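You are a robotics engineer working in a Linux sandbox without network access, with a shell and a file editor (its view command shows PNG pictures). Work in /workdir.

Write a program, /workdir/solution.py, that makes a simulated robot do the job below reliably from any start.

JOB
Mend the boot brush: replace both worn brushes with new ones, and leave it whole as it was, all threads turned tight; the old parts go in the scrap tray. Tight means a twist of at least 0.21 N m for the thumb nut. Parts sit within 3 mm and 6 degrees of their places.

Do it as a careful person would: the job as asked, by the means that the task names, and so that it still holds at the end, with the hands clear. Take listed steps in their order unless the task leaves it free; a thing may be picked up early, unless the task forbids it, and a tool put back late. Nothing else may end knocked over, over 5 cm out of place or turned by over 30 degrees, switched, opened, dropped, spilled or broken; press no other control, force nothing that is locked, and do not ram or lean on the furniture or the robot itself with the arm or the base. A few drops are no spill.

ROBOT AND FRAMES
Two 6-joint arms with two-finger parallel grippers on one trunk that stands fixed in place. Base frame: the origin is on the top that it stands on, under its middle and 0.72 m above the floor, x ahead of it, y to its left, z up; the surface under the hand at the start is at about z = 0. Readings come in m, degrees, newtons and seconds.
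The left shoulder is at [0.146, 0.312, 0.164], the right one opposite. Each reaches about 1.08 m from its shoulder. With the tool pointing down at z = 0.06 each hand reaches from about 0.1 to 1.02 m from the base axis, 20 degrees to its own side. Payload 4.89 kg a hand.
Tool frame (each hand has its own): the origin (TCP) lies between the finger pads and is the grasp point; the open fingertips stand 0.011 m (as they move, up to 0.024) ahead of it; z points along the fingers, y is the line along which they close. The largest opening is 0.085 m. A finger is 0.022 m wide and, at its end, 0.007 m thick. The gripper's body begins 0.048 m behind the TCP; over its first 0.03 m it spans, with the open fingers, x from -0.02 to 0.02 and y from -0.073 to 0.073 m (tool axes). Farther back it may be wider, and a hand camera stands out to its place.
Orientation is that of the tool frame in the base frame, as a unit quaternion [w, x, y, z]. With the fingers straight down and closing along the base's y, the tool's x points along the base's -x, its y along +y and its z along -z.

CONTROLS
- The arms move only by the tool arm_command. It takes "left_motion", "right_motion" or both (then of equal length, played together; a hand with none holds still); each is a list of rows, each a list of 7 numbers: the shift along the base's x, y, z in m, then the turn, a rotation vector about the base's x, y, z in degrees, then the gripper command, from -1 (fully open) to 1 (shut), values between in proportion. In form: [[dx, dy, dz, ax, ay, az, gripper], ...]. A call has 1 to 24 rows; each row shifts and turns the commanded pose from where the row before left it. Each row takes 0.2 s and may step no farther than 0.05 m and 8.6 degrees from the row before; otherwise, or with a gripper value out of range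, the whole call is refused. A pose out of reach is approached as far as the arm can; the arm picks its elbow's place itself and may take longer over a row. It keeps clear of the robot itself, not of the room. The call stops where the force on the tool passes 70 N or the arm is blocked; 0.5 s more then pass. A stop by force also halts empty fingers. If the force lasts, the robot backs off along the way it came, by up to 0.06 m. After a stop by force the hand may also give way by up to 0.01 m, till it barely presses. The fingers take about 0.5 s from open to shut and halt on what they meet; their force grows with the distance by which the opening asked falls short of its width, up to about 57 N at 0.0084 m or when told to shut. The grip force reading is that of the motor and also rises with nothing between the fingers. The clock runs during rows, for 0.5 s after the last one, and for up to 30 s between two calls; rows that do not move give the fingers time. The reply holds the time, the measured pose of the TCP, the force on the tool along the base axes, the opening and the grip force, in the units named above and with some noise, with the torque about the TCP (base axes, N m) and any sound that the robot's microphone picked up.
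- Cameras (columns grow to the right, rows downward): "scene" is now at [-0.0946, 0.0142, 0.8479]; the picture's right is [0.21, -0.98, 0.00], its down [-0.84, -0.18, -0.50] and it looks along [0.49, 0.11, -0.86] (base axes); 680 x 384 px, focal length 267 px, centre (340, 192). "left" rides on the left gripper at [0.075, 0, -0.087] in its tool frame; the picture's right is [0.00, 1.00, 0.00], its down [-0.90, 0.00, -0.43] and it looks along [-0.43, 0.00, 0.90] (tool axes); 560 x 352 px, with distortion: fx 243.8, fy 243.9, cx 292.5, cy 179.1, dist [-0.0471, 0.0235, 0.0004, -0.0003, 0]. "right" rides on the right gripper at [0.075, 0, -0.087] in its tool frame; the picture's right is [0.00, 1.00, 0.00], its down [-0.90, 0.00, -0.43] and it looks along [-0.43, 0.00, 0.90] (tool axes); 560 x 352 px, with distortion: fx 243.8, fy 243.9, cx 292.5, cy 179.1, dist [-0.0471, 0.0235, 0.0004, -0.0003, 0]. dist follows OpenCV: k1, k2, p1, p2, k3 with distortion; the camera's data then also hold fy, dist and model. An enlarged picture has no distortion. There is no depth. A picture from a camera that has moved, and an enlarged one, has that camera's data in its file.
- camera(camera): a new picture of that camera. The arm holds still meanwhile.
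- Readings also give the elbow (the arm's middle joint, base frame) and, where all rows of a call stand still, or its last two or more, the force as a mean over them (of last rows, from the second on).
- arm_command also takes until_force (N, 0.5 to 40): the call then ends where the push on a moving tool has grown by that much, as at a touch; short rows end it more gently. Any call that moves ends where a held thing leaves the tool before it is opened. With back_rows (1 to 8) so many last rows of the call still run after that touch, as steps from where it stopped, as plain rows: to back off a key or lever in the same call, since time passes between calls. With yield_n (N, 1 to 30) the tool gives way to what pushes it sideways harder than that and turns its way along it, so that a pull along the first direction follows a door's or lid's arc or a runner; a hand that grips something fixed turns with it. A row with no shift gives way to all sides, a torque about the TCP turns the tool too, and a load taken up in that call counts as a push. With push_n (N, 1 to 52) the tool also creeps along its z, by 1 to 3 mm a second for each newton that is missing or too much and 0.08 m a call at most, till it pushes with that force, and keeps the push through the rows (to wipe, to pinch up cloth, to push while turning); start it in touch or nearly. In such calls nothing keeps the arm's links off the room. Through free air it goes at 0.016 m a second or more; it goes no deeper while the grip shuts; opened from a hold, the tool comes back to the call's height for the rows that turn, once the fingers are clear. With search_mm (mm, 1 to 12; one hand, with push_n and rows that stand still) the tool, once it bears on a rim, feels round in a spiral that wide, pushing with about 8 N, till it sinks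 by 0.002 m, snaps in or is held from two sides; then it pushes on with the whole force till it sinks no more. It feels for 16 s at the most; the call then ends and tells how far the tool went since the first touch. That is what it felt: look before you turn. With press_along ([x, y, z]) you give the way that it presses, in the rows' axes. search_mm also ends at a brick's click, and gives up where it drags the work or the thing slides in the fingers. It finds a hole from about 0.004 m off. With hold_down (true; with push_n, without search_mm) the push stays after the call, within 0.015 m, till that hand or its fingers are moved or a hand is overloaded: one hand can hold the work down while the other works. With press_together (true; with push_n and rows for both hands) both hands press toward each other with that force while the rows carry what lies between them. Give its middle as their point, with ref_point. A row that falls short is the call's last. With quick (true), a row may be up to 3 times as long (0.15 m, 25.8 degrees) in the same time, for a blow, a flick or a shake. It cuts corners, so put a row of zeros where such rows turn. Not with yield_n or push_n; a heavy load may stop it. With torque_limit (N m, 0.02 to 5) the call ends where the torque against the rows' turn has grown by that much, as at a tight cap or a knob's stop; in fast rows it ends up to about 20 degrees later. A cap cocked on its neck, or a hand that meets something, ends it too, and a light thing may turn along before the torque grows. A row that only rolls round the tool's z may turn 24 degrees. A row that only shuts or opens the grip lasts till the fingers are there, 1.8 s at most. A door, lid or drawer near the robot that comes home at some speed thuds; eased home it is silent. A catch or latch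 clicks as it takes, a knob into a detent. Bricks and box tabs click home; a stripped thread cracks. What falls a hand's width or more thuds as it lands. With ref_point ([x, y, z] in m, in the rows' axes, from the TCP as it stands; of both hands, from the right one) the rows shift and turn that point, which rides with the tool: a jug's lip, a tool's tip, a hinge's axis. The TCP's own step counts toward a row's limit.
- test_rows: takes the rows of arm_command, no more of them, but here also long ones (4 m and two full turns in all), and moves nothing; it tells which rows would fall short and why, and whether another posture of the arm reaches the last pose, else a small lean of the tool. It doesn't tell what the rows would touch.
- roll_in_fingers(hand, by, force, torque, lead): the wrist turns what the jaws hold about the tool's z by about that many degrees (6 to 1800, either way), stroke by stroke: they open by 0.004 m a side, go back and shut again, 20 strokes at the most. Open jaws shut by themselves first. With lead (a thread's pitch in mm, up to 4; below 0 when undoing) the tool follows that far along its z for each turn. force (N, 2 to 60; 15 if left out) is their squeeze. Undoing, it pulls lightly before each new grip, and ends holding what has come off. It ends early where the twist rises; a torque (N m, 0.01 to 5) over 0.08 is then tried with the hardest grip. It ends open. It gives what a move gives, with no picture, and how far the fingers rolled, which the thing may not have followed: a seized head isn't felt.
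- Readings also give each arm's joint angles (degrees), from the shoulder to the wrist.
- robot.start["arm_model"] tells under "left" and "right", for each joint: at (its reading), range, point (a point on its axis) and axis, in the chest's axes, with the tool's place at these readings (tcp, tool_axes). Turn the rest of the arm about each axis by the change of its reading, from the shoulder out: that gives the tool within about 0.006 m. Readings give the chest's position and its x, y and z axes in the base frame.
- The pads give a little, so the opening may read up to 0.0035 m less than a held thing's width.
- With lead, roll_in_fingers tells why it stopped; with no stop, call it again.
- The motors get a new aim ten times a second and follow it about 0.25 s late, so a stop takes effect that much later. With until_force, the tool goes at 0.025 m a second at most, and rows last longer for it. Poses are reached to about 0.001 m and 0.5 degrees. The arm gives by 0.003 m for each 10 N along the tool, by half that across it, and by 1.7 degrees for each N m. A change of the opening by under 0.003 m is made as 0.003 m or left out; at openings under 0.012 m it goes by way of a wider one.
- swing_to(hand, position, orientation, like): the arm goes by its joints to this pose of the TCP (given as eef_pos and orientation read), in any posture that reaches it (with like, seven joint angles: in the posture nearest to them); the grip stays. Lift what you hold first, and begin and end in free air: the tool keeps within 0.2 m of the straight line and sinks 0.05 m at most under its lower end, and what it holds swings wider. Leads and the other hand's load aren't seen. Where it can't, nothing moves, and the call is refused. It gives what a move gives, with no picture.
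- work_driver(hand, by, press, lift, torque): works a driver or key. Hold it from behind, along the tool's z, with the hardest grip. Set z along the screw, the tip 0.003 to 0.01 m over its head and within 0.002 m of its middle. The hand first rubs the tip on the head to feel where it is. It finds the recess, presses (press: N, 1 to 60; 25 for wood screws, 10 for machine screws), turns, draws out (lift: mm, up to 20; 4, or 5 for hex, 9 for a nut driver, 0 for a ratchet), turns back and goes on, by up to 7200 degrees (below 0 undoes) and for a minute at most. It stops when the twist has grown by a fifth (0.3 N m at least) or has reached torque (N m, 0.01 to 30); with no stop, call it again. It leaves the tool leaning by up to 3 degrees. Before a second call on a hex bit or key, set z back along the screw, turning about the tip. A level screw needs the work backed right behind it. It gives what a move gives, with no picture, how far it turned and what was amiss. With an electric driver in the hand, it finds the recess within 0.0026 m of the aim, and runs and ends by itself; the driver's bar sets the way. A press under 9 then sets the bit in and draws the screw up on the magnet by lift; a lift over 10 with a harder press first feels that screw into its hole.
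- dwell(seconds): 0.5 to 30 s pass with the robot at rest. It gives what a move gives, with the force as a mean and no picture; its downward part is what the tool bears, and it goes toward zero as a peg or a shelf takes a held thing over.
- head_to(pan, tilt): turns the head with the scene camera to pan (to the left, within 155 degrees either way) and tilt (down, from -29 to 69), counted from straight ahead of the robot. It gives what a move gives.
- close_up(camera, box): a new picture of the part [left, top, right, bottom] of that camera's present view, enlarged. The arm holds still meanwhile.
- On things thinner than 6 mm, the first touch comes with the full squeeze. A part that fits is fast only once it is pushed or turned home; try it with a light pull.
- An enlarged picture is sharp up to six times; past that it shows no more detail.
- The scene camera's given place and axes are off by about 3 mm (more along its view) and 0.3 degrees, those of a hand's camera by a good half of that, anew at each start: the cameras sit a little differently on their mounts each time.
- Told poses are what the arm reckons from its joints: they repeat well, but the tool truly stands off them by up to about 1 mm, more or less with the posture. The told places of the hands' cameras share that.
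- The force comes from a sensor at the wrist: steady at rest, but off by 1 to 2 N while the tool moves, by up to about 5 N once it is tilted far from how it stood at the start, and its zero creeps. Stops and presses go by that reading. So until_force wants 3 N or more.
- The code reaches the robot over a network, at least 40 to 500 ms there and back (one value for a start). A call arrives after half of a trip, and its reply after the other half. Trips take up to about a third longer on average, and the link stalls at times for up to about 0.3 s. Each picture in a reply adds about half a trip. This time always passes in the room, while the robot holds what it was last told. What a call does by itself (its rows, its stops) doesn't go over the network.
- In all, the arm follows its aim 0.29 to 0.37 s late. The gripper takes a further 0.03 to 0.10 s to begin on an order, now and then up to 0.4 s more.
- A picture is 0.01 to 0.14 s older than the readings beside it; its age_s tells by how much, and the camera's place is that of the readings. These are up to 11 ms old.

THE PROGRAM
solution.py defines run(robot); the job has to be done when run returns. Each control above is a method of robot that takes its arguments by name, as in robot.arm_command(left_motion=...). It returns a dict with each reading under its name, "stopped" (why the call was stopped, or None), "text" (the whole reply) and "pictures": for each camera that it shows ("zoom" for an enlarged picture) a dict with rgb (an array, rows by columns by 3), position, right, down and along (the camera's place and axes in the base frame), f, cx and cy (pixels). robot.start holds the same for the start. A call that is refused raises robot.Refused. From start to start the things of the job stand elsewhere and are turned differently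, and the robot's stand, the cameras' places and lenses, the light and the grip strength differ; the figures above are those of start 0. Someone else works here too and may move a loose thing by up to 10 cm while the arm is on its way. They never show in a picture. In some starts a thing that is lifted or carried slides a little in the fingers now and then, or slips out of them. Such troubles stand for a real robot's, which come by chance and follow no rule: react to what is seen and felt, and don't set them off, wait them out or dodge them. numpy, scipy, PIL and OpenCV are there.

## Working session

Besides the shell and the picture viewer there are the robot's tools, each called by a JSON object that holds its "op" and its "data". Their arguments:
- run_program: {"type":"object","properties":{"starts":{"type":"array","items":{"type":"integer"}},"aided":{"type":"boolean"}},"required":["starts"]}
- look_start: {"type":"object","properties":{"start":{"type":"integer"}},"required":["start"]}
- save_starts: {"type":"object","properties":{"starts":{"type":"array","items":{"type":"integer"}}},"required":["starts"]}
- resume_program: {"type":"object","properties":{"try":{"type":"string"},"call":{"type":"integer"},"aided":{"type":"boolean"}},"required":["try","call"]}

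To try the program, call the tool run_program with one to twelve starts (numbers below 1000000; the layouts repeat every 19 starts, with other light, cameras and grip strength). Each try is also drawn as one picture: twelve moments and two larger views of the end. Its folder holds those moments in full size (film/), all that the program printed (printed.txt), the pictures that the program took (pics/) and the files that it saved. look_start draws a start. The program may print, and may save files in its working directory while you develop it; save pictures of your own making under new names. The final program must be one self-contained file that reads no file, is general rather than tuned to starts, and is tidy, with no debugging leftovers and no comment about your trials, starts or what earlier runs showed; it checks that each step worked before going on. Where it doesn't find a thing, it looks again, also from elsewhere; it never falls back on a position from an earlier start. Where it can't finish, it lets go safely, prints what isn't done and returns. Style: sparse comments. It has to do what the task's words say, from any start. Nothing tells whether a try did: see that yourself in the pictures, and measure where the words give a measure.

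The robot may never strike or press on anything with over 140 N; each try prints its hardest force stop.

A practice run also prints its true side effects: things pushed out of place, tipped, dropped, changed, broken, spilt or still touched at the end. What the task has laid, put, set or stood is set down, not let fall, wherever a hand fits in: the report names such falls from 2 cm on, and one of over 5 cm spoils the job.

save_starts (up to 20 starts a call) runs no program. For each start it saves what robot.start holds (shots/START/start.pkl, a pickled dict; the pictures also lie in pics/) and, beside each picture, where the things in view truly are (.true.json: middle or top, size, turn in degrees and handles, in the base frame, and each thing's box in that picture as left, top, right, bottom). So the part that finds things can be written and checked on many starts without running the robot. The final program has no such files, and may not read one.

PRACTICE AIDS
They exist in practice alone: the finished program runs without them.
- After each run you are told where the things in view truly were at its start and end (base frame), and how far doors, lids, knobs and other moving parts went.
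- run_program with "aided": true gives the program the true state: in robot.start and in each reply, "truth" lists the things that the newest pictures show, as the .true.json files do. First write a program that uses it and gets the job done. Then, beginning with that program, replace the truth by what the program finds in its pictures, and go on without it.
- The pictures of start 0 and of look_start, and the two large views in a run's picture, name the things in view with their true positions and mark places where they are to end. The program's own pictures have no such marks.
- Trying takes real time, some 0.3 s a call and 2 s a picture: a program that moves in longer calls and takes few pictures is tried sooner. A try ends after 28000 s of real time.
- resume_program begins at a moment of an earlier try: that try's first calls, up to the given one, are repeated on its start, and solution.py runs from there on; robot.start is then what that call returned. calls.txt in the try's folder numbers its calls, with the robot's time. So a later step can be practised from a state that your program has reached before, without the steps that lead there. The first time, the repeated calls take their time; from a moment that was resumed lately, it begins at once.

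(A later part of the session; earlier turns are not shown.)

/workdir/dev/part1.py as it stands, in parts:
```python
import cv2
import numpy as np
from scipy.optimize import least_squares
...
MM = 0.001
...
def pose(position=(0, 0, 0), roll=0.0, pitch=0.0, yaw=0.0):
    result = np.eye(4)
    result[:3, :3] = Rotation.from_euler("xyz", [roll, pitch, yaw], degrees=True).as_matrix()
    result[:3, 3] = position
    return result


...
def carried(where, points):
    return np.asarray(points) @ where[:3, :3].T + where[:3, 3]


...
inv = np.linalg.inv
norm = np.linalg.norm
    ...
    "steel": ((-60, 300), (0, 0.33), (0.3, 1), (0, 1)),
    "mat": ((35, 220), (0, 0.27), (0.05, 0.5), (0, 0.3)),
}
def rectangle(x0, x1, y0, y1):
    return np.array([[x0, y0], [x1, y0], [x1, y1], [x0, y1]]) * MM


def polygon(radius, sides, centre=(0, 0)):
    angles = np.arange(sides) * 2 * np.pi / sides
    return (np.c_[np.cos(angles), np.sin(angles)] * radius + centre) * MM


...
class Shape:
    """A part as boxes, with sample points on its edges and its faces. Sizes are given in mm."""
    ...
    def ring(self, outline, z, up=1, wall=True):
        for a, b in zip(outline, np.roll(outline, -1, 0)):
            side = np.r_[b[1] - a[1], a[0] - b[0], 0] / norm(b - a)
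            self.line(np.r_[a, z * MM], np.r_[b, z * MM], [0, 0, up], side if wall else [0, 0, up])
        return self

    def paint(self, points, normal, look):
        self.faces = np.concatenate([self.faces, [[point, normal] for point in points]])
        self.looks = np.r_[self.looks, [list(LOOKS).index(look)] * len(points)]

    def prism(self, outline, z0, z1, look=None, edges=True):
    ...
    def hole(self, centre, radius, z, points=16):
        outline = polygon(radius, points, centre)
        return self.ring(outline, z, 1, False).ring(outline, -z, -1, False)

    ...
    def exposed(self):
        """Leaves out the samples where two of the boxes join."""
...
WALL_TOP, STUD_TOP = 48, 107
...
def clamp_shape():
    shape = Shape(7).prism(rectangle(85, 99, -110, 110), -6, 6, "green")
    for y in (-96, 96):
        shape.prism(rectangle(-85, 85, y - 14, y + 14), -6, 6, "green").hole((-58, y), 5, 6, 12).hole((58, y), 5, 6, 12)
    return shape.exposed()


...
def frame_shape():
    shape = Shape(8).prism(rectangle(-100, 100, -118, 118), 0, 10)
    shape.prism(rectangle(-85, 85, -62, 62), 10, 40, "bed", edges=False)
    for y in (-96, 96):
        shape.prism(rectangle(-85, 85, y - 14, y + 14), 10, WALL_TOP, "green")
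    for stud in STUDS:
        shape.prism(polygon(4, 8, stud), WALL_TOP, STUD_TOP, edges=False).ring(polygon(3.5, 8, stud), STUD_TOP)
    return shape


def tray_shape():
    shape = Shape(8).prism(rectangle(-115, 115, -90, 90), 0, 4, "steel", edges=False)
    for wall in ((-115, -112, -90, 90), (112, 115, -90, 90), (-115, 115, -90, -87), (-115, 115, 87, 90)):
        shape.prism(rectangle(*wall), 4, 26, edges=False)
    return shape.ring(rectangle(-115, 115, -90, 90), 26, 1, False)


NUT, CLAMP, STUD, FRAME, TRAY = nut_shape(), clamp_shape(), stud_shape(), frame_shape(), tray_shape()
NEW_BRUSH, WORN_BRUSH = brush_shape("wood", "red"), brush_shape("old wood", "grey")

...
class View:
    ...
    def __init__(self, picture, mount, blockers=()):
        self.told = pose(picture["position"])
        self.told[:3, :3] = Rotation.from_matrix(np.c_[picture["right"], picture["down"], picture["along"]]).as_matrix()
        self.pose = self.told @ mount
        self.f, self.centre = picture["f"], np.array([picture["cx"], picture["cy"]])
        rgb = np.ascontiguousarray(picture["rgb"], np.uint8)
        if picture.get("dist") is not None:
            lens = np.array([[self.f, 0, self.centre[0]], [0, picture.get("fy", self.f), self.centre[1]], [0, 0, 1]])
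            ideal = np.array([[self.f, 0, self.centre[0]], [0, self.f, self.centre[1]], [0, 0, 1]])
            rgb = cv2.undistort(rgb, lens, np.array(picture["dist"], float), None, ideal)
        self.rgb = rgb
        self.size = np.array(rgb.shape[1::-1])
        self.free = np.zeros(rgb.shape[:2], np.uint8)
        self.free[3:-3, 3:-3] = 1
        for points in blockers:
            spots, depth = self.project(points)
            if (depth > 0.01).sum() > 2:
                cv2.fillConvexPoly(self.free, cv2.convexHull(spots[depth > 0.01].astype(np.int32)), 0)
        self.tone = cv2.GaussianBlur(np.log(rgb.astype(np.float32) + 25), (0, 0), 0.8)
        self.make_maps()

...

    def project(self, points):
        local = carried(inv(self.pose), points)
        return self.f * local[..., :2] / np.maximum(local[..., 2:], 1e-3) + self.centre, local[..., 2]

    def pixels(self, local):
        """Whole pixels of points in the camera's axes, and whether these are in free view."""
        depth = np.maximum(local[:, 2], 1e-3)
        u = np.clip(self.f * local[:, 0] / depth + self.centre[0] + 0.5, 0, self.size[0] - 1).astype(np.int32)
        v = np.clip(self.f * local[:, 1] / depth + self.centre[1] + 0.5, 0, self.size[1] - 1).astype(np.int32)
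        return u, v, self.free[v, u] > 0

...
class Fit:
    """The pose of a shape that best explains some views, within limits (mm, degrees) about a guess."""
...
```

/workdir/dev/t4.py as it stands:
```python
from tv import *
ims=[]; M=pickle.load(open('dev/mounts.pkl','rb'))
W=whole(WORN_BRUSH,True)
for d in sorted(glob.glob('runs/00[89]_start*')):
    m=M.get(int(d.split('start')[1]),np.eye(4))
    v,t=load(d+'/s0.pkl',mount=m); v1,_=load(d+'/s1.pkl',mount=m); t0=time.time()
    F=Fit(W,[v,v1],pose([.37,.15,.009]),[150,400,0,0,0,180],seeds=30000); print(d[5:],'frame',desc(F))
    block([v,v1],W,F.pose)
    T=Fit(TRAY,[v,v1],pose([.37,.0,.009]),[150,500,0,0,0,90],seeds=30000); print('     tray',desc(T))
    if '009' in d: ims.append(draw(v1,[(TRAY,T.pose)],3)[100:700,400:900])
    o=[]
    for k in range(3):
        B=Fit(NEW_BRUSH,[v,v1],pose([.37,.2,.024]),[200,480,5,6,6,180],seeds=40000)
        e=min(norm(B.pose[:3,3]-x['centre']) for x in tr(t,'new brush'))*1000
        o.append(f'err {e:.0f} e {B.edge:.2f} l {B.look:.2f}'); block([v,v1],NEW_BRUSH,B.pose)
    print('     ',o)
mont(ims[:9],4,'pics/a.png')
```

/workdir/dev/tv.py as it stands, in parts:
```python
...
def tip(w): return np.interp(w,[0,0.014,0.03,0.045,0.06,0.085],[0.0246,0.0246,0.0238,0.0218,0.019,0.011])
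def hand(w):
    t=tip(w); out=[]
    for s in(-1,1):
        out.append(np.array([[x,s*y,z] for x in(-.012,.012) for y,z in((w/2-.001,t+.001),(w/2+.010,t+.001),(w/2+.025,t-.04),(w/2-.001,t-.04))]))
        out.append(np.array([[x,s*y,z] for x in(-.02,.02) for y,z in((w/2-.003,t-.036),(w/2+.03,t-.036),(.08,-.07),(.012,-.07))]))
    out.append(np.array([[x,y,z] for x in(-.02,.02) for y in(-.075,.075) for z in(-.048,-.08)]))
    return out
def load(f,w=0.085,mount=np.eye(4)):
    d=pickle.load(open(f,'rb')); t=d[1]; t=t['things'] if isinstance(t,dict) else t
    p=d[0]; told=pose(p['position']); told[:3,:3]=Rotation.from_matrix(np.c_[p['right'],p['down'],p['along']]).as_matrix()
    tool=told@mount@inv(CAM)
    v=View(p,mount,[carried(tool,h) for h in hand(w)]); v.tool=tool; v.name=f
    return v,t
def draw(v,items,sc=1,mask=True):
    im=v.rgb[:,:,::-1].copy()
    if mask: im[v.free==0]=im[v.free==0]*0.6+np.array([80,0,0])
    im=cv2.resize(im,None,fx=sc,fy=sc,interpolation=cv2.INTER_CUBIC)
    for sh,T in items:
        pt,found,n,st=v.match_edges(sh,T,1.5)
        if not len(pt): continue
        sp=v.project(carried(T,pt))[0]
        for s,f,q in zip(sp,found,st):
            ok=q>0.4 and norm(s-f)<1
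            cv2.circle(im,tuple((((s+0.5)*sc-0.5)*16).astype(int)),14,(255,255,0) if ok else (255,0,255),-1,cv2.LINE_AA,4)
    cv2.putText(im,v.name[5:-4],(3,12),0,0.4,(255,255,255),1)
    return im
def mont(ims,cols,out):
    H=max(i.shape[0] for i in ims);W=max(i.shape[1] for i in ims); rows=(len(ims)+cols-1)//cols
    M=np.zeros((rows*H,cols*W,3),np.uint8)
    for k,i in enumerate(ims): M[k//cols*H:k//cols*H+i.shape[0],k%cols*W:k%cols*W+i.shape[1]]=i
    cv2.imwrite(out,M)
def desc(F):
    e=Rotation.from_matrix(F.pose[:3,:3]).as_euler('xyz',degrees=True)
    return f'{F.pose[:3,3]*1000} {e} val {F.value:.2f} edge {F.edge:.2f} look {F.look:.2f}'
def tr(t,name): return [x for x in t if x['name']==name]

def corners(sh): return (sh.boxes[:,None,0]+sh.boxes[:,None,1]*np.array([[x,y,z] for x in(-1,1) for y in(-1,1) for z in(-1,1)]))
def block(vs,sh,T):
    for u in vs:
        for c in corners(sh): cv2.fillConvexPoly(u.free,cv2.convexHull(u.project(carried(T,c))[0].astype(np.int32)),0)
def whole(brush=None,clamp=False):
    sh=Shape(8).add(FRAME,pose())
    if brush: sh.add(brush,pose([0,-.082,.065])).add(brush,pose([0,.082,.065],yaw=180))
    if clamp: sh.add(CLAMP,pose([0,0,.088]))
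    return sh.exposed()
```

View /workdir/pics/a.png

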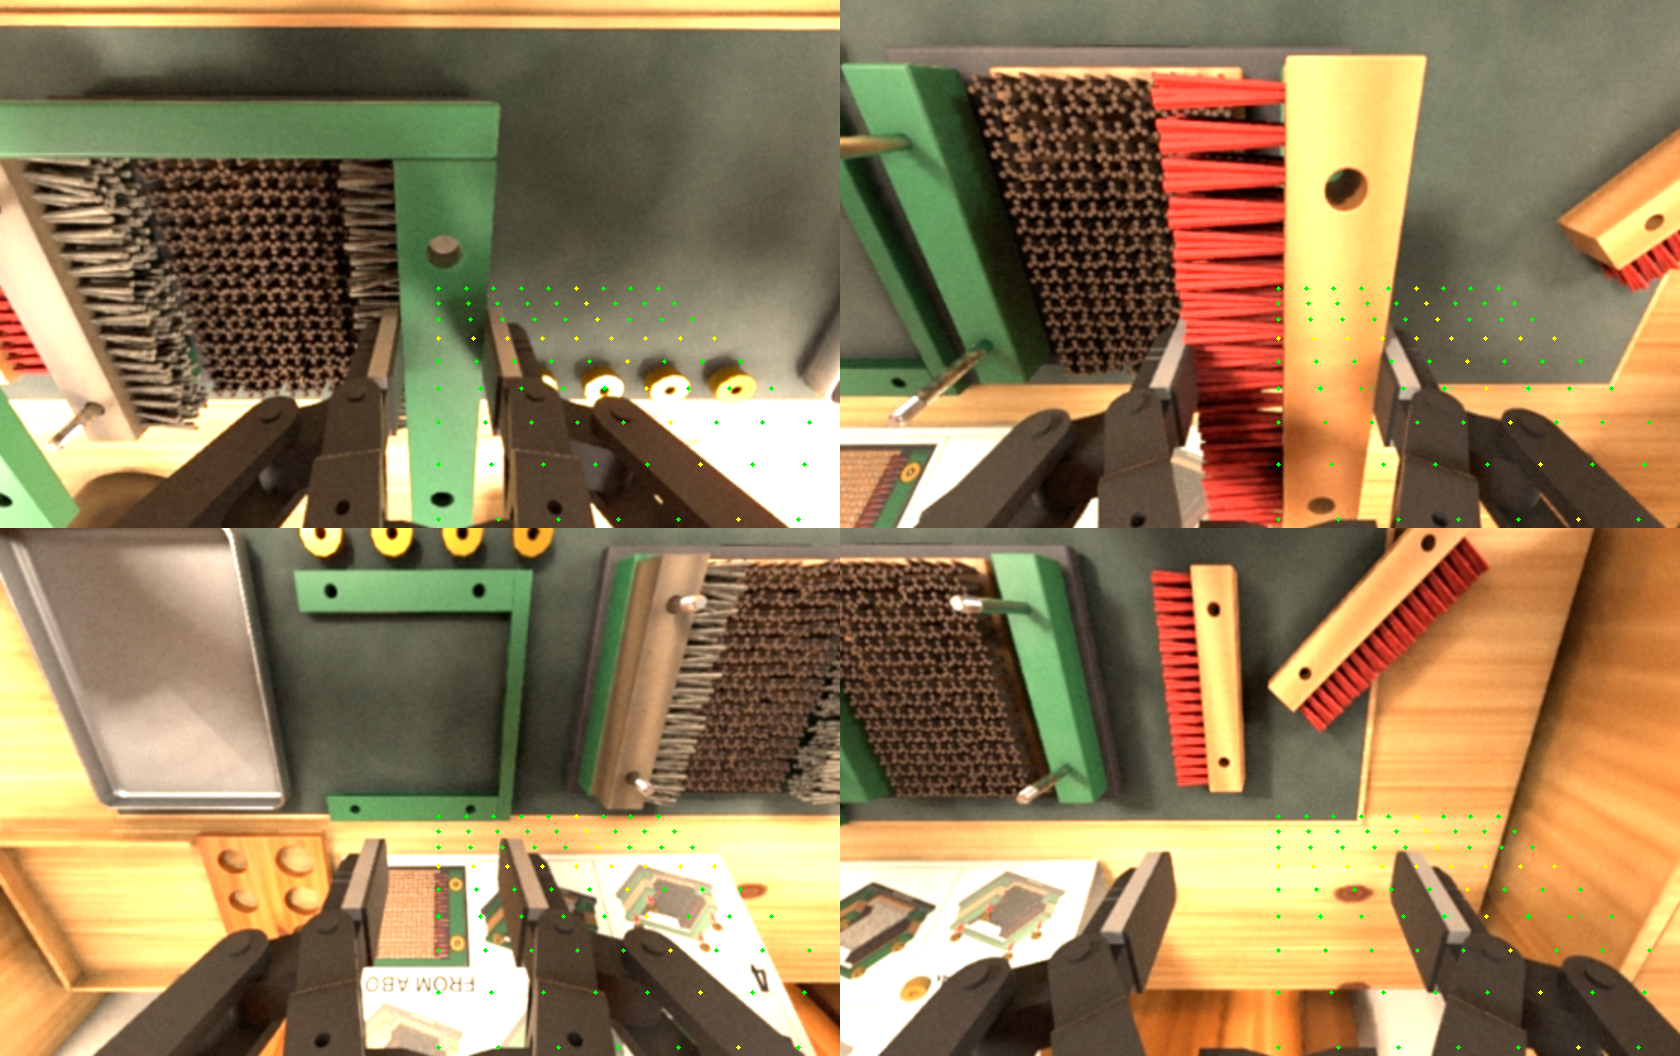

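```bash
cd /workdir && python3 - <<'E'
s=open('dev/part1.py').read()
s=s.replace("shape.prism(rectangle(-85, 85, y - 14, y + 14), 10, WALL_TOP, \"green\")","shape.prism(rectangle(-90, 90, y - 15, y + 15), 10, WALL_TOP, \"green\")")
s=s.replace('''    for y in (-96, 96):
        shape.prism(rectangle(-90''','''    for y in (-95, 95):
        shape.prism(rectangle(-90''')
s=s.replace("rectangle(-85, 85, -62, 62), 10, 40,","rectangle(-90, 90, -64, 64), 10, 40,")
s=s.replace("""        shape.prism(polygon(4, 8, stud), WALL_TOP, STUD_TOP, edges=False).ring(polygon(3.5, 8, stud), STUD_TOP)
""","""        shape.prism(polygon(4, 8, stud), WALL_TOP, STUD_TOP, edges=False)
""")
s=s.replace("""    return shape.ring(rectangle(-115, 115, -90, 90), 26, 1, False)""","""    shape.paint([[x * MM, y * MM, 0] for x in (-130, 130) for y in range(-70, 71, 20)], [0, 0, 1], "mat")
    return shape.ring(rectangle(-116, 116, -91, 91), 26, 1, False).ring(rectangle(-112.5, 112.5, -87, 87), 26, 1, False)""")
s=s.replace('''    def project(self, points):''','''    def outline(self, hulls):
        mask = np.zeros(self.rgb.shape[:2], np.uint8)
        for points in hulls:
            spots, depth = self.project(points)
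            if (depth > 0.01).sum() > 2:
                cv2.fillConvexPoly(mask, cv2.convexHull(spots[depth > 0.01].astype(np.int32)), 1)
        return mask > 0

    def without(self, hulls):
        """A copy in which nothing can be found where these other things show."""
        other, keep = copy.copy(self), ~self.outline(hulls)
        other.edge_maps, other.look_maps = [maps * keep for maps in self.edge_maps], self.look_maps * keep
        return other

    def project(self, points):''')
a=s.index("        self.free = np.zeros"); b=s.index("        self.tone =")
s=s[:a]+'''        self.free = np.pad(~self.outline(blockers)[3:-3, 3:-3], 3)
'''+s[b:]
s=s.replace("self.free[v, u] > 0","self.free[v, u]").replace("import cv2\n","import copy\n\nimport cv2\n",1)
open('dev/part1.py','w').write(s)
s=open('dev/tv.py').read()
a=s.index('def hand'); b=s.index('def load')
s=s[:a]+'''def hand(w):
    t=tip(w)/MM; h=w/2/MM; out=[]
    for s in(-1,1):
        for prof in ([(h,t+1),(h+9,t+1),(h+16,t-40),(h,t-40)],[(h-1,t-36),(h+17,t-36),(h+31,t-44),(h/2+48,-60),(0.7*h,-60)]):
            out.append(np.array([[x,s*y,z] for x in(-12,12) for y,z in prof])*MM)
    out.append(np.array([[x,y,z] for x in(-20,20) for y in(-45,45) for z in(-54,-75)])*MM)
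    return out
'''+s[b:]
s=s.replace("im[v.free==0]=im[v.free==0]*0.6","im[~v.free]=im[~v.free]*0.6")
a=s.index('def block'); b=s.index('def whole')
s=s[:a]+'''def block(vs,sh,T): return [u.without(carried(T,corners(sh))) for u in vs]
'''+s[b:]
open('dev/tv.py','w').write(s)
s=open('dev/t4.py').read().replace("block([v,v1]","v,v1=block([v,v1]").replace("print(d[5:],'frame',desc(F))","print(d[5:],'frame',desc(F),end='')").replace("print('     ',o)","print('     ',o)")
open('dev/t4.py','w').write(s)
E
python3 dev/t4.py; cat > dev/t7.py <<'E'
from tv import *
M=pickle.load(open('dev/mounts.pkl','rb')); ims=[]
def clamp(a,b,e,r):
    shape = Shape(7).prism(rectangle(a, b, -110, 110), -6, 6, "green")
    for y in (-96, 96):
        shape.prism(rectangle(-e, a, y - 14, y + 14), -6, 6, "green").hole((-58, y), r, 6, 12).hole((58, y), r, 6, 12)
    return shape.exposed()
fs=[f'runs/006_start0/{n}.pkl' for n in('clampD','clampE','clampF')]+[f'runs/007_start0/c{k}.pkl' for k in range(4)]
vs=[load(f,.028,M[0]) for f in fs]
G=pose([.023,-.096,.0187],roll=180); G=inv(pose([.023,-.096,.0187])@pose(pitch=180)@pose(yaw=180))
def rel(v,F):
    T=inv(v.tool)@F.pose; return T[:3,3]*1000,Rotation.from_matrix(T[:3,:3]@G[:3,:3].T).as_rotvec(degrees=True)
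for dims in((85,99,85,5),(84,98,85,5),(85,98,85,5),(85,99,85,4.5),(85,99,85,4.75),(85,99,85,5.25)):
    sh=clamp(*dims); Fs=[Fit(sh,[v],v.tool@G,[6,2,5,2,4,2],v.tool) for v,t in vs]; print(dims,np.array([F.edge for F in Fs]))
for (v,t) in vs:
    F=Fit(CLAMP,[v],v.tool@G,[6,2,5,2,4,2],v.tool); print(v.name[-10:],desc(F),*rel(v,F),carried(F.pose,[.007,0,0])*1000,[(x['centre'],x['yaw'],x['tilt']) for x in tr(t,'clamp frame')]); 
    if len(ims)<3: ims.append(draw(v,[(CLAMP,F.pose)]))
for n,sh,yaw in(('worn0C',WORN_BRUSH,0),('worn0D',WORN_BRUSH,0),('worn1C',WORN_BRUSH,180),('new0B',NEW_BRUSH,180),('new0C',NEW_BRUSH,180),('new0D',NEW_BRUSH,180),('new1B',NEW_BRUSH,0),('new1C',NEW_BRUSH,0),('new1D',NEW_BRUSH,0)):
    v,t=load(f'runs/006_start0/{n}.pkl',.056,M[0]); G=inv(pose([0,0,.013],yaw=yaw)@pose(pitch=180))
    F=Fit(sh,[v],v.tool@G,[8,1,6,1,8,1],v.tool); print(n,desc(F),*rel(v,F),[(x['centre'],x['yaw'],x['tilt']) for x in tr(t,'worn brush')+tr(t,'new brush') if norm(x['centre']-F.pose[:3,3])<.02])
    if n in('worn0C','worn0D','new0C','new1B','new1C','new1D'): ims.append(draw(v,[(sh,F.pose)]))
mont(ims,3,'pics/a.png')
E
python3 dev/t7.py
```

```text
008_start1 frame [368.34 206.73   9.  ] [ 0.    0.   -0.02] val 0.92 edge 0.57 look 0.71     tray [ 357.03 -272.73    9.  ] [ 0.    0.   -0.34] val 0.68 edge 0.57 look 0.23
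      ['err 3 e 0.77 l 0.86', 'err 4 e 0.65 l 0.73', 'err 138 e 0.49 l 0.25']
008_start10 frame [369.5  208.74   9.  ] [0.   0.   0.03] val 0.88 edge 0.57 look 0.62     tray [ 359.63 -269.79    9.  ] [ 0.    0.   -0.02] val 0.66 edge 0.55 look 0.23
      ['err 1 e 0.75 l 0.85', 'err 1 e 0.62 l 0.86', 'err 132 e 0.39 l 0.17']
008_start11 frame [371.5  211.37   9.  ] [ 0.    0.   -0.15] val 0.87 edge 0.54 look 0.66     tray [ 360.01 -268.11    9.  ] [ 0.    0.   -0.17] val 0.71 edge 0.59 look 0.23
      ['err 2 e 0.84 l 0.75', 'err 2 e 0.85 l 0.65', 'err 191 e 0.43 l 0.25']
008_start12 frame [372.78 210.82   9.  ] [0.   0.   0.14] val 0.87 edge 0.54 look 0.68     tray [ 373.85 -268.3     9.  ] [0.  0.  0.2] val 0.77 edge 0.66 look 0.23
      ['err 2 e 0.71 l 0.75', 'err 3 e 0.64 l 0.69', 'err 169 e 0.39 l 0.20']
008_start15 frame [368.38 213.41   9.  ] [0.   0.   0.12] val 0.89 edge 0.56 look 0.66     tray [ 358.58 -264.63    9.  ] [ 0.    0.   -0.13] val 0.65 edge 0.54 look 0.23
      ['err 4 e 0.82 l 0.85', 'err 5 e 0.75 l 0.73', 'err 678 e 0.57 l 0.25']
008_start16 frame [367.49 210.73   9.  ] [0. 0. 0.] val 0.88 edge 0.57 look 0.62     tray [ 355.87 -265.74    9.  ] [0.   0.   0.63] val 0.69 edge 0.57 look 0.23
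      ['err 2 e 0.82 l 0.77', 'err 4 e 0.82 l 0.64', 'err 526 e 0.54 l 0.24']
008_start2 frame [369.94 209.04   9.  ] [0.   0.   0.24] val 0.73 edge 0.49 look 0.47     tray [ 370.37 -269.6     9.  ] [0.   0.   0.01] val 0.85 edge 0.76 look 0.19
      ['err 1 e 0.81 l 0.79', 'err 2 e 0.78 l 0.76', 'err 159 e 0.49 l 0.25']
008_start3 frame [366.67 210.66   9.  ] [0.   0.   0.04] val 0.84 edge 0.57 look 0.54     tray [ 365.99 -269.26    9.  ] [ 0.    0.   -0.17] val 0.82 edge 0.69 look 0.25
      ['err 2 e 0.74 l 0.75', 'err 4 e 0.63 l 0.71', 'err 198 e 0.48 l 0.25']
008_start4 frame [367.26 205.77   9.  ] [0.   0.   0.13] val 0.90 edge 0.55 look 0.70     tray [ 356.26 -273.25    9.  ] [ 0.    0.   -0.14] val 0.71 edge 0.59 look 0.24
      ['err 5 e 0.72 l 0.82', 'err 5 e 0.74 l 0.75', 'err 456 e 0.41 l 0.25']
008_start6 frame [371.92 208.9    9.  ] [0.   0.   0.23] val 0.85 edge 0.53 look 0.65     tray [ 361.53 -269.97    9.  ] [ 0.    0.   -0.13] val 0.64 edge 0.53 look 0.23
      ['err 2 e 0.68 l 0.74', 'err 2 e 0.57 l 0.70', 'err 517 e 0.45 l 0.18']
008_start7 frame [368.99 208.98   9.  ] [0.   0.   0.15] val 0.86 edge 0.59 look 0.54     tray [ 370.4  -270.19    9.  ] [ 0.  0. -0.] val 0.77 edge 0.64 look 0.26
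      ['err 2 e 0.86 l 0.75', 'err 2 e 0.89 l 0.73', 'err 180 e 0.59 l 0.25']
008_start8 frame [366.03 208.29   9.  ] [0.   0.   0.11] val 0.88 edge 0.53 look 0.70     tray [ 355.1  -269.77    9.  ] [ 0.    0.   -0.31] val 0.68 edge 0.57 look 0.22
      ['err 4 e 0.80 l 0.84', 'err 5 e 0.83 l 0.75', 'err 137 e 0.43 l 0.17']
009_start13 frame [370.72 208.23   9.  ] [0.   0.   0.08] val 0.91 edge 0.58 look 0.67     tray [ 359.9 -270.     9. ] [ 0.    0.   -0.33] val 0.71 edge 0.60 look 0.22
      ['err 2 e 0.84 l 0.75', 'err 2 e 0.81 l 0.62', 'err 238 e 0.42 l 0.22']
009_start14 frame [369.03 209.06   9.  ] [0.   0.   0.07] val 0.89 edge 0.59 look 0.59     tray [ 370.11 -268.35    9.  ] [0.   0.   0.14] val 0.72 edge 0.59 look 0.25
      ['err 2 e 0.85 l 0.76', 'err 7 e 0.66 l 0.79', 'err 536 e 0.57 l 0.25']
009_start5 frame [369.16 207.43   9.  ] [0.   0.   0.16] val 0.86 edge 0.59 look 0.54     tray [ 370.58 -271.35    9.  ] [0.  0.  0.2] val 0.73 edge 0.61 look 0.23
      ['err 3 e 0.87 l 0.81', 'err 3 e 0.85 l 0.74', 'err 686 e 0.59 l 0.25']
009_start9 frame [372.03 206.99   9.  ] [0.   0.   0.19] val 0.88 edge 0.55 look 0.66     tray [ 373.59 -270.5     9.  ] [0.   0.   0.22] val 0.79 edge 0.61 look 0.36
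      ['err 4 e 0.88 l 0.74', 'err 4 e 0.84 l 0.51', 'err 218 e 0.47 l 0.25']
(85, 99, 85, 5) [0.57 0.67 0.69 0.66 0.64 0.72 0.73]
(84, 98, 85, 5) [0.57 0.6  0.63 0.61 0.62 0.68 0.69]
(85, 98, 85, 5) [0.56 0.63 0.59 0.6  0.57 0.6  0.6 ]
(85, 99, 85, 4.5) [0.58 0.63 0.66 0.61 0.61 0.68 0.67]
(85, 99, 85, 4.75) [0.59 0.65 0.66 0.64 0.62 0.7  0.71]
(85, 99, 85, 5.25) [0.56 0.68 0.69 0.65 0.65 0.74 0.74]
clampD.pkl [367.63 211.03  96.24] [ 0.48 -1.02 -0.03] val 1.04 edge 0.57 look 0.93 [-26.49 -94.93  19.78] [0.4  0.32 0.2 ] [374.63 211.03  96.37] [([0.377, 0.21, 0.097], -90.0, 0)]
clampE.pkl [368.86 210.15 135.28] [-0.   -0.21  0.06] val 1.04 edge 0.67 look 0.75 [-25.16 -94.79  19.41] [ 0.09 -0.29  0.12] [375.86 210.16 135.31] [([0.376, 0.209, 0.136], -90.0, 0)]
clampF.pkl [394.65 -56.9  138.87] [-0.1   0.09 89.73] val 1.03 edge 0.69 look 0.68 [-25.32 -94.85  19.7 ] [ 0.18 -0.66  0.11] [394.68 -49.9  138.86] [([0.396, -0.051, 0.14], 0.0, 0)]
rt0/c0.pkl [394.87 -57.24 101.12] [ 0.02 -0.09 90.12] val 1.00 edge 0.66 look 0.67 [-24.89 -94.9   18.72] [0.1  0.14 0.09] [394.86 -50.24 101.13] [([0.396, -0.051, 0.102], 0.0, 0)]
rt0/c1.pkl [395.02 -57.69  99.79] [-0.09 -0.16 90.22] val 0.98 edge 0.64 look 0.67 [-24.91 -94.81  18.87] [0.28 0.21 0.  ] [395.   -50.69  99.81] [([0.396, -0.051, 0.1], 0.0, 0)]
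rt0/c2.pkl [394.51 -57.49  98.73] [ 0.05  0.06 90.15] val 1.07 edge 0.73 look 0.69 [-25.01 -94.86  21.2 ] [-0.08 -0.05  0.05] [394.49 -50.49  98.73] [([0.395, -0.051, 0.1], 0.0, 0)]
rt0/c3.pkl [395.19 -57.5   97.54] [-0.18 -0.42 90.2 ] val 1.08 edge 0.73 look 0.70 [-24.95 -94.85  21.08] [0.03 0.4  0.02] [395.16 -50.5   97.59] [([0.396, -0.051, 0.098], 0.0, 0)]
worn0C [368.71 129.14 145.58] [-0.23 -0.02  0.01] val 1.30 edge 0.86 look 0.86 [-2.04  1.53 14.4 ] [ 0.06 -0.27  0.04] [([0.369, 0.128, 0.146], 90.0, 0)]
worn0D [ 368.85 -307.58  145.26] [-0.2  -0.1  -0.01] val 1.30 edge 0.86 look 0.89 [-2.09  1.53 14.51] [ 0.02 -0.36  0.06] [([0.369, -0.309, 0.146], 90.0, 0)]
worn1C [369.27 292.55 146.02] [  0.25   0.08 179.84] val 1.18 edge 0.83 look 0.70 [-1.77  1.23 14.16] [ 0.09 -0.26  0.2 ] [([0.37, 0.292, 0.147], -90.0, 0)]
new0B [369.77 418.45 146.19] [  0.06   0.01 179.93] val 1.27 edge 0.91 look 0.74 [-2.9   1.22 13.68] [ 0.08 -0.26  0.09] [([0.37, 0.418, 0.147], -90.0, 0)]
new0C [370.01 292.26 135.88] [  0.04  -0.06 179.94] val 1.29 edge 0.91 look 0.77 [-2.9   1.23 13.65] [ 0.06 -0.22  0.09] [([0.37, 0.292, 0.136], -90.0, 0)]
new0D [370.49 292.22  73.56] [  0.02  -0.14 179.98] val 1.23 edge 0.83 look 0.80 [-2.9   1.22 13.52] [ 0.03 -0.1   0.04] [([0.371, 0.292, 0.074], -90.0, 0)]
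new1B [323.04 549.43 146.43] [ -0.1    0.37 -43.87] val 1.12 edge 0.81 look 0.63 [-2.07  1.42 13.49] [ 0.16 -0.07 -0.01] [([0.323, 0.549, 0.147], 46.0, 1)]
new1C [369.06 128.09 135.96] [-0.36  0.32  0.14] val 1.21 edge 0.89 look 0.64 [-2.03  1.54 13.49] [ 0.13  0.04 -0.13] [([0.369, 0.127, 0.136], 90.0, 1)]
new1D [369.93 128.2  115.28] [-0.48  5.09 -0.03] val 1.27 edge 0.91 look 0.71 [-2.16  1.56 12.99] [ 0.09  4.61 -0.11] [([0.37, 0.128, 0.116], 90.0, 5)]
```

View /workdir/pics/a.png

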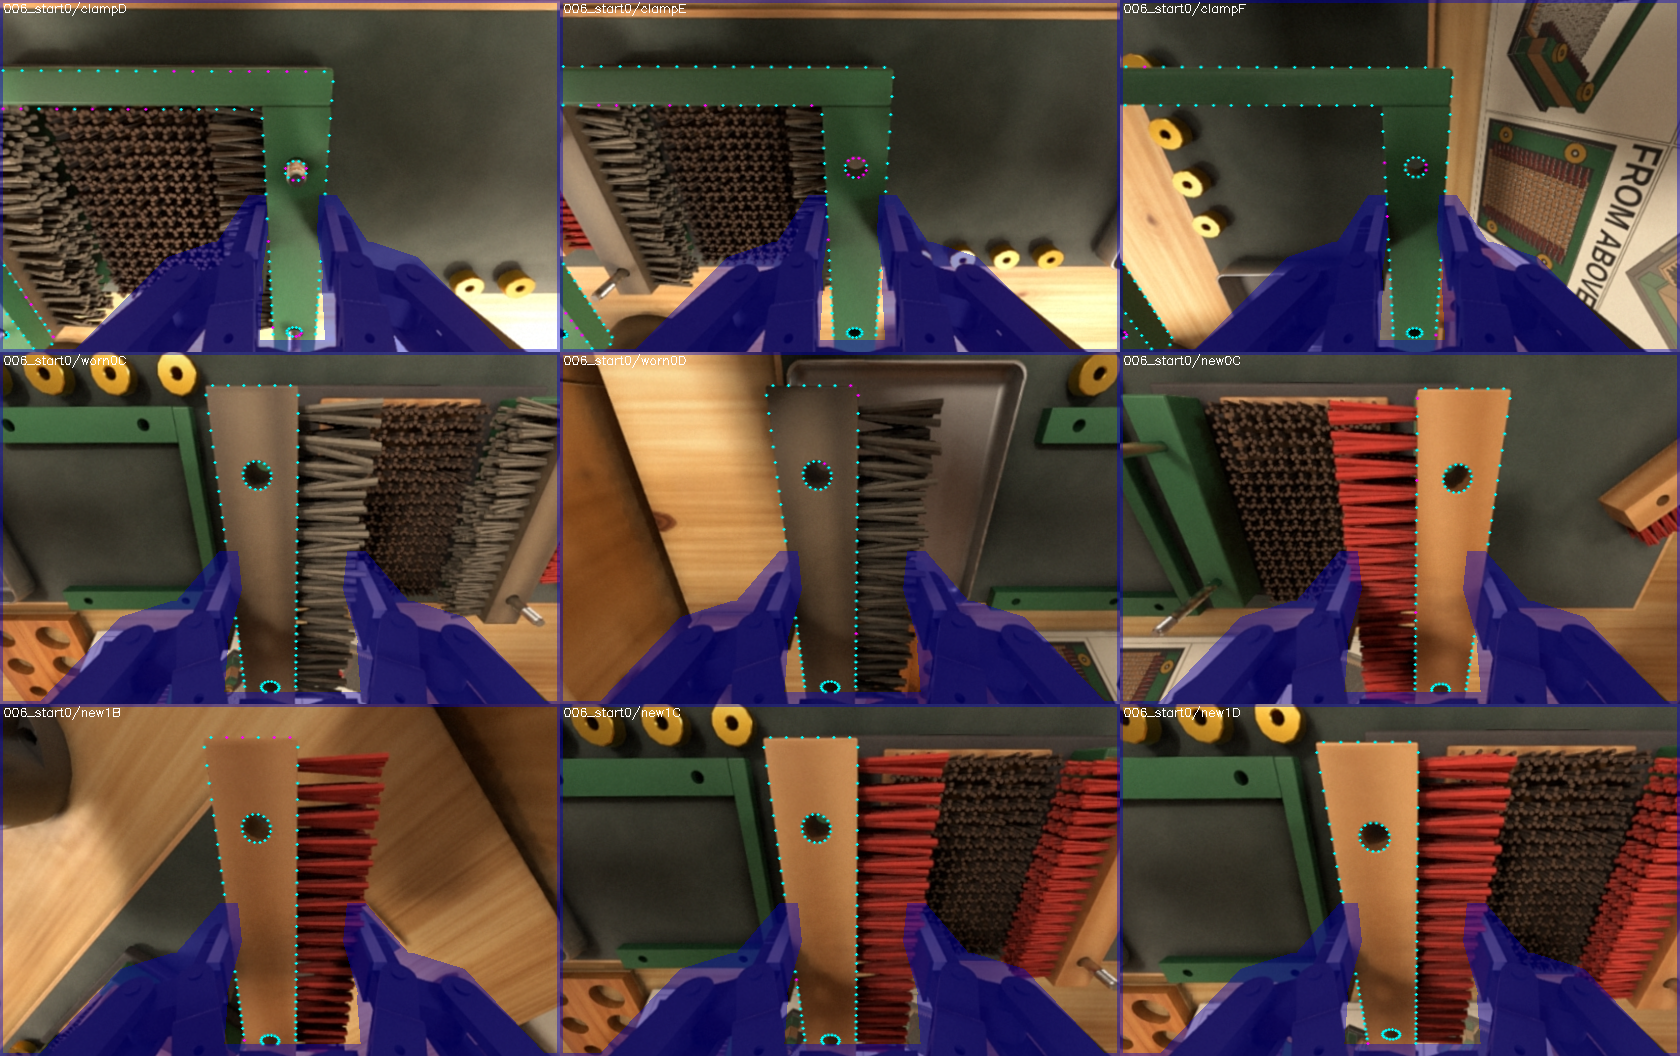

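```bash
cd /workdir && df -h . | tail -1 && python3 - <<'E'
s=open('dev/part1.py').read()
s=s.replace("""    shape.paint([[x * MM, y * MM, 0] for x in (-130, 130) for y in range(-70, 71, 20)], [0, 0, 1], "mat")
""","""    shape.paint([[x * MM, y * MM, 26 * MM] for x in (-112, 112) for y in range(-70, 71, 10)], [0, 0, 1], "rim")
""")
s=s.replace('''    "mat":''','''    "rim": ((-60, 300), (0, 0.28), (0.3, 1), (0, 1)),
    "mat":''')
s=s.replace('''"mat": ((35, 220), (0, 0.27), (0.05, 0.5), (0, 0.3)),''','''"mat": ((35, 220), (0, 0.3), (0.05, 0.6), (0, 0.4)),''')
s=s.replace("NEW_BRUSH, WORN_BRUSH =","BOARD = Shape(20).prism(rectangle(-140, 140, -470, 470), -9, 0, \"mat\")\nNEW_BRUSH, WORN_BRUSH =")
s=s.replace("hole((-58, y), 5, 6, 12).hole((58, y), 5, 6, 12)","hole((-58, y), 5.2, 6).hole((58, y), 5.2, 6)")
open('dev/part1.py','w').write(s)
E
cat > dev/t4.py <<'E'
from tv import *
ims=[]; M=pickle.load(open('dev/mounts.pkl','rb'))
W=whole(WORN_BRUSH,True)
for d in sorted(glob.glob('runs/00[89]_start*')):
    m=M.get(int(d.split('start')[1]),np.eye(4))
    v,t=load(d+'/s0.pkl',mount=m); v1,_=load(d+'/s1.pkl',mount=m); t0=time.time()
    B=Fit(BOARD,[v,v1],pose([.37,.1,.009]),[150,250,0,0,0,30],seeds=10000); print(d[5:],'board',desc(B),end='')
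    F=Fit(W,[v,v1],pose([.37,.15,.009]),[150,400,0,0,0,180],seeds=30000)
    v,v1=block([v,v1],W,F.pose)
    T=Fit(TRAY,[v,v1],pose([.37,.0,.009]),[150,500,0,0,0,90],seeds=30000); v,v1=block([v,v1],TRAY,T.pose)
    print(' tray',desc(T),'| next %.2f'%Fit(TRAY,[v,v1],pose([.37,.0,.009]),[150,500,0,0,0,90],seeds=30000).value)
for n,w in(('worn0E',.075),('worn1E',.075),('clampH',.04),('worn0D',.056)):
    v,t=load(f'runs/006_start0/{n}.pkl',w,M[0]); print(n,desc(Fit(TRAY,[v],pose([.37,-.27,.009]),[25,25,0,0,0,10])))
    if 'E' in n: print('   ',desc(Fit(WORN_BRUSH,[v],pose([.37,-.31,.03]),[25,25,8,10,10,15])),[x['centre'] for x in tr(t,'worn brush')])
for n,w,c,y in(('clampG',.04,[.396,-.058,.015],90),('clampH',.04,[.396,-.058,.015],90),('clampJ',.04,[.41,-.06,.015],90),('clampA',.085,[.37,.21,.097],0),('clampC',.04,[.37,.21,.097],0)):
    v,t=load(f'runs/006_start0/{n}.pkl',w,M[0]); print(n,desc(Fit(CLAMP,[v],pose(c,yaw=y),[25,25,8,8,8,15])),[x['centre'] for x in tr(t,'clamp frame')])
for n,y,c in(('worn0A',0,[.37,.128,.074]),('worn1A',180,[.37,.292,.074])):
    v,t=load(f'runs/006_start0/{n}.pkl',.075,M[0]); print(n,desc(Fit(WORN_BRUSH,[v],pose(c,yaw=y),[25,25,8,10,10,15])))
E
python3 dev/t4.py
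```

```text
/dev/vda        252G  1.8G   80G   3% /
008_start1 board [375.22  97.19   9.  ] [-0.  0.  0.] val 0.85 edge 0.62 look 0.46 tray [ 357.04 -272.73    9.  ] [ 0.    0.   -0.33] val 0.98 edge 0.57 look 0.82 | next 0.58
008_start10 board [377.06  86.42   9.  ] [0.   0.   0.07] val 0.90 edge 0.68 look 0.43 tray [ 370.73 -269.69    9.  ] [0.   0.   0.05] val 1.01 edge 0.58 look 0.86 | next 0.63
008_start11 board [378.27  95.3    9.  ] [ 0.    0.   -0.11] val 0.79 edge 0.56 look 0.47 tray [ 371.76 -267.86    9.  ] [ 0.    0.   -0.21] val 1.02 edge 0.59 look 0.86 | next 0.54
008_start12 board [379.89  96.25   9.  ] [0.   0.   0.11] val 0.87 edge 0.64 look 0.45 tray [ 373.82 -268.31    9.  ] [0.   0.   0.23] val 1.09 edge 0.66 look 0.86 | next 0.54
008_start15 board [376.02  90.87   9.  ] [0.   0.   0.09] val 0.89 edge 0.64 look 0.49 tray [ 358.56 -264.7     9.  ] [ 0.    0.   -0.17] val 0.92 edge 0.54 look 0.77 | next 0.62
008_start16 board [374.93  99.05   9.  ] [ 0.    0.   -0.01] val 0.92 edge 0.68 look 0.48 tray [ 368.95 -265.59    9.  ] [0.  0.  0.7] val 1.03 edge 0.61 look 0.84 | next 0.54
008_start2 board [375.65  95.83   9.  ] [0.   0.   0.11] val 0.88 edge 0.62 look 0.52 tray [ 359.15 -269.58    9.  ] [ 0.    0.   -0.03] val 1.02 edge 0.70 look 0.64 | next 0.44
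008_start3 board [372.54  95.72   9.  ] [ 0.    0.   -0.12] val 0.88 edge 0.63 look 0.50 tray [ 365.98 -269.26    9.  ] [ 0.    0.   -0.19] val 1.14 edge 0.69 look 0.89 | next 0.61
008_start4 board [373.6   90.27   9.  ] [0.   0.   0.04] val 0.85 edge 0.62 look 0.46 tray [ 367.02 -273.19    9.  ] [ 0.    0.   -0.13] val 1.08 edge 0.63 look 0.91 | next 0.59
008_start6 board [379.26  93.52   9.  ] [0.   0.   0.04] val 0.88 edge 0.64 look 0.47 tray [ 373.27 -269.63    9.  ] [0.   0.   0.44] val 0.95 edge 0.56 look 0.78 | next 0.57
008_start7 board [375.86  97.46   9.  ] [0.   0.   0.02] val 0.94 edge 0.70 look 0.48 tray [ 370.4 -270.2    9. ] [0.   0.   0.01] val 1.10 edge 0.64 look 0.92 | next 0.72
008_start8 board [372.82  96.81   9.  ] [0.   0.   0.09] val 0.75 edge 0.51 look 0.48 tray [ 355.1  -269.73    9.  ] [ 0.   0.  -0.3] val 0.95 edge 0.57 look 0.75 | next 0.48
009_start13 board [377.85  91.47   9.  ] [-0.    0.    0.01] val 0.87 edge 0.63 look 0.47 tray [ 371.09 -269.76    9.  ] [ 0.    0.   -0.31] val 1.03 edge 0.62 look 0.81 | next 0.50
009_start14 board [375.71 101.56   9.  ] [0.   0.   0.06] val 0.88 edge 0.65 look 0.45 tray [ 370.12 -268.19    9.  ] [0.   0.   0.21] val 1.00 edge 0.59 look 0.81 | next 0.43
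009_start5 board [376.32  94.34   9.  ] [0.   0.   0.04] val 0.85 edge 0.62 look 0.46 tray [ 370.45 -271.12    9.  ] [ 0.    0.   -0.01] val 1.05 edge 0.62 look 0.87 | next 0.65
009_start9 board [379.02  98.13   9.  ] [0.   0.   0.03] val 0.84 edge 0.60 look 0.47 tray [ 361.57 -270.68    9.  ] [0.   0.   0.04] val 1.01 edge 0.63 look 0.77 | next 0.52
worn0E [ 354.21 -271.36    9.  ] [0.   0.   0.01] val 0.93 edge 0.66 look 0.55
    [ 369.62 -307.18   28.44] [ 0.8   0.33 -0.22] val 1.08 edge 0.72 look 0.71 [[0.37, 0.292, 0.074], [0.37, -0.308, 0.03]]
worn1E [ 349.86 -269.27    9.  ] [ 0.    0.   -0.61] val 0.72 edge 0.51 look 0.41
    [ 369.32 -307.94   29.67] [-2.06 -0.88 -0.03] val 1.13 edge 0.80 look 0.67 [[0.37, -0.232, 0.03], [0.37, -0.308, 0.03]]
clampH [ 354.76 -269.07    9.  ] [ 0.    0.   -0.26] val 1.05 edge 0.60 look 0.90
worn0D [ 367.53 -270.97    9.  ] [ 0.    0.   -0.19] val 0.63 edge 0.48 look 0.30
clampG [394.35 -58.25  13.6 ] [ 0.13 -0.12 90.26] val 1.11 edge 0.78 look 0.66 [[0.395, -0.052, 0.015]]
clampH [395.38 -58.84  13.86] [ 0.39  0.01 90.34] val 1.20 edge 0.76 look 0.89 [[0.395, -0.052, 0.015]]
clampJ [410.29 -58.47  13.07] [-0.19 -0.13 90.16] val 1.01 edge 0.72 look 0.58 [[0.411, -0.053, 0.015]]
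clampA [368.51 210.55  96.17] [-0.02 -0.24 -0.11] val 1.18 edge 0.70 look 0.95 [[0.377, 0.21, 0.097]]
clampC [369.42 211.11  96.67] [ 0.03 -0.56  0.08] val 1.06 edge 0.71 look 0.70 [[0.377, 0.21, 0.097]]
worn0A [369.29 128.74  73.54] [-0.99  0.8  -0.26] val 1.31 edge 0.85 look 0.91
worn1A [369.11 292.9   74.19] [  -0.49   -1.16 -180.  ] val 1.30 edge 0.85 look 0.91
```

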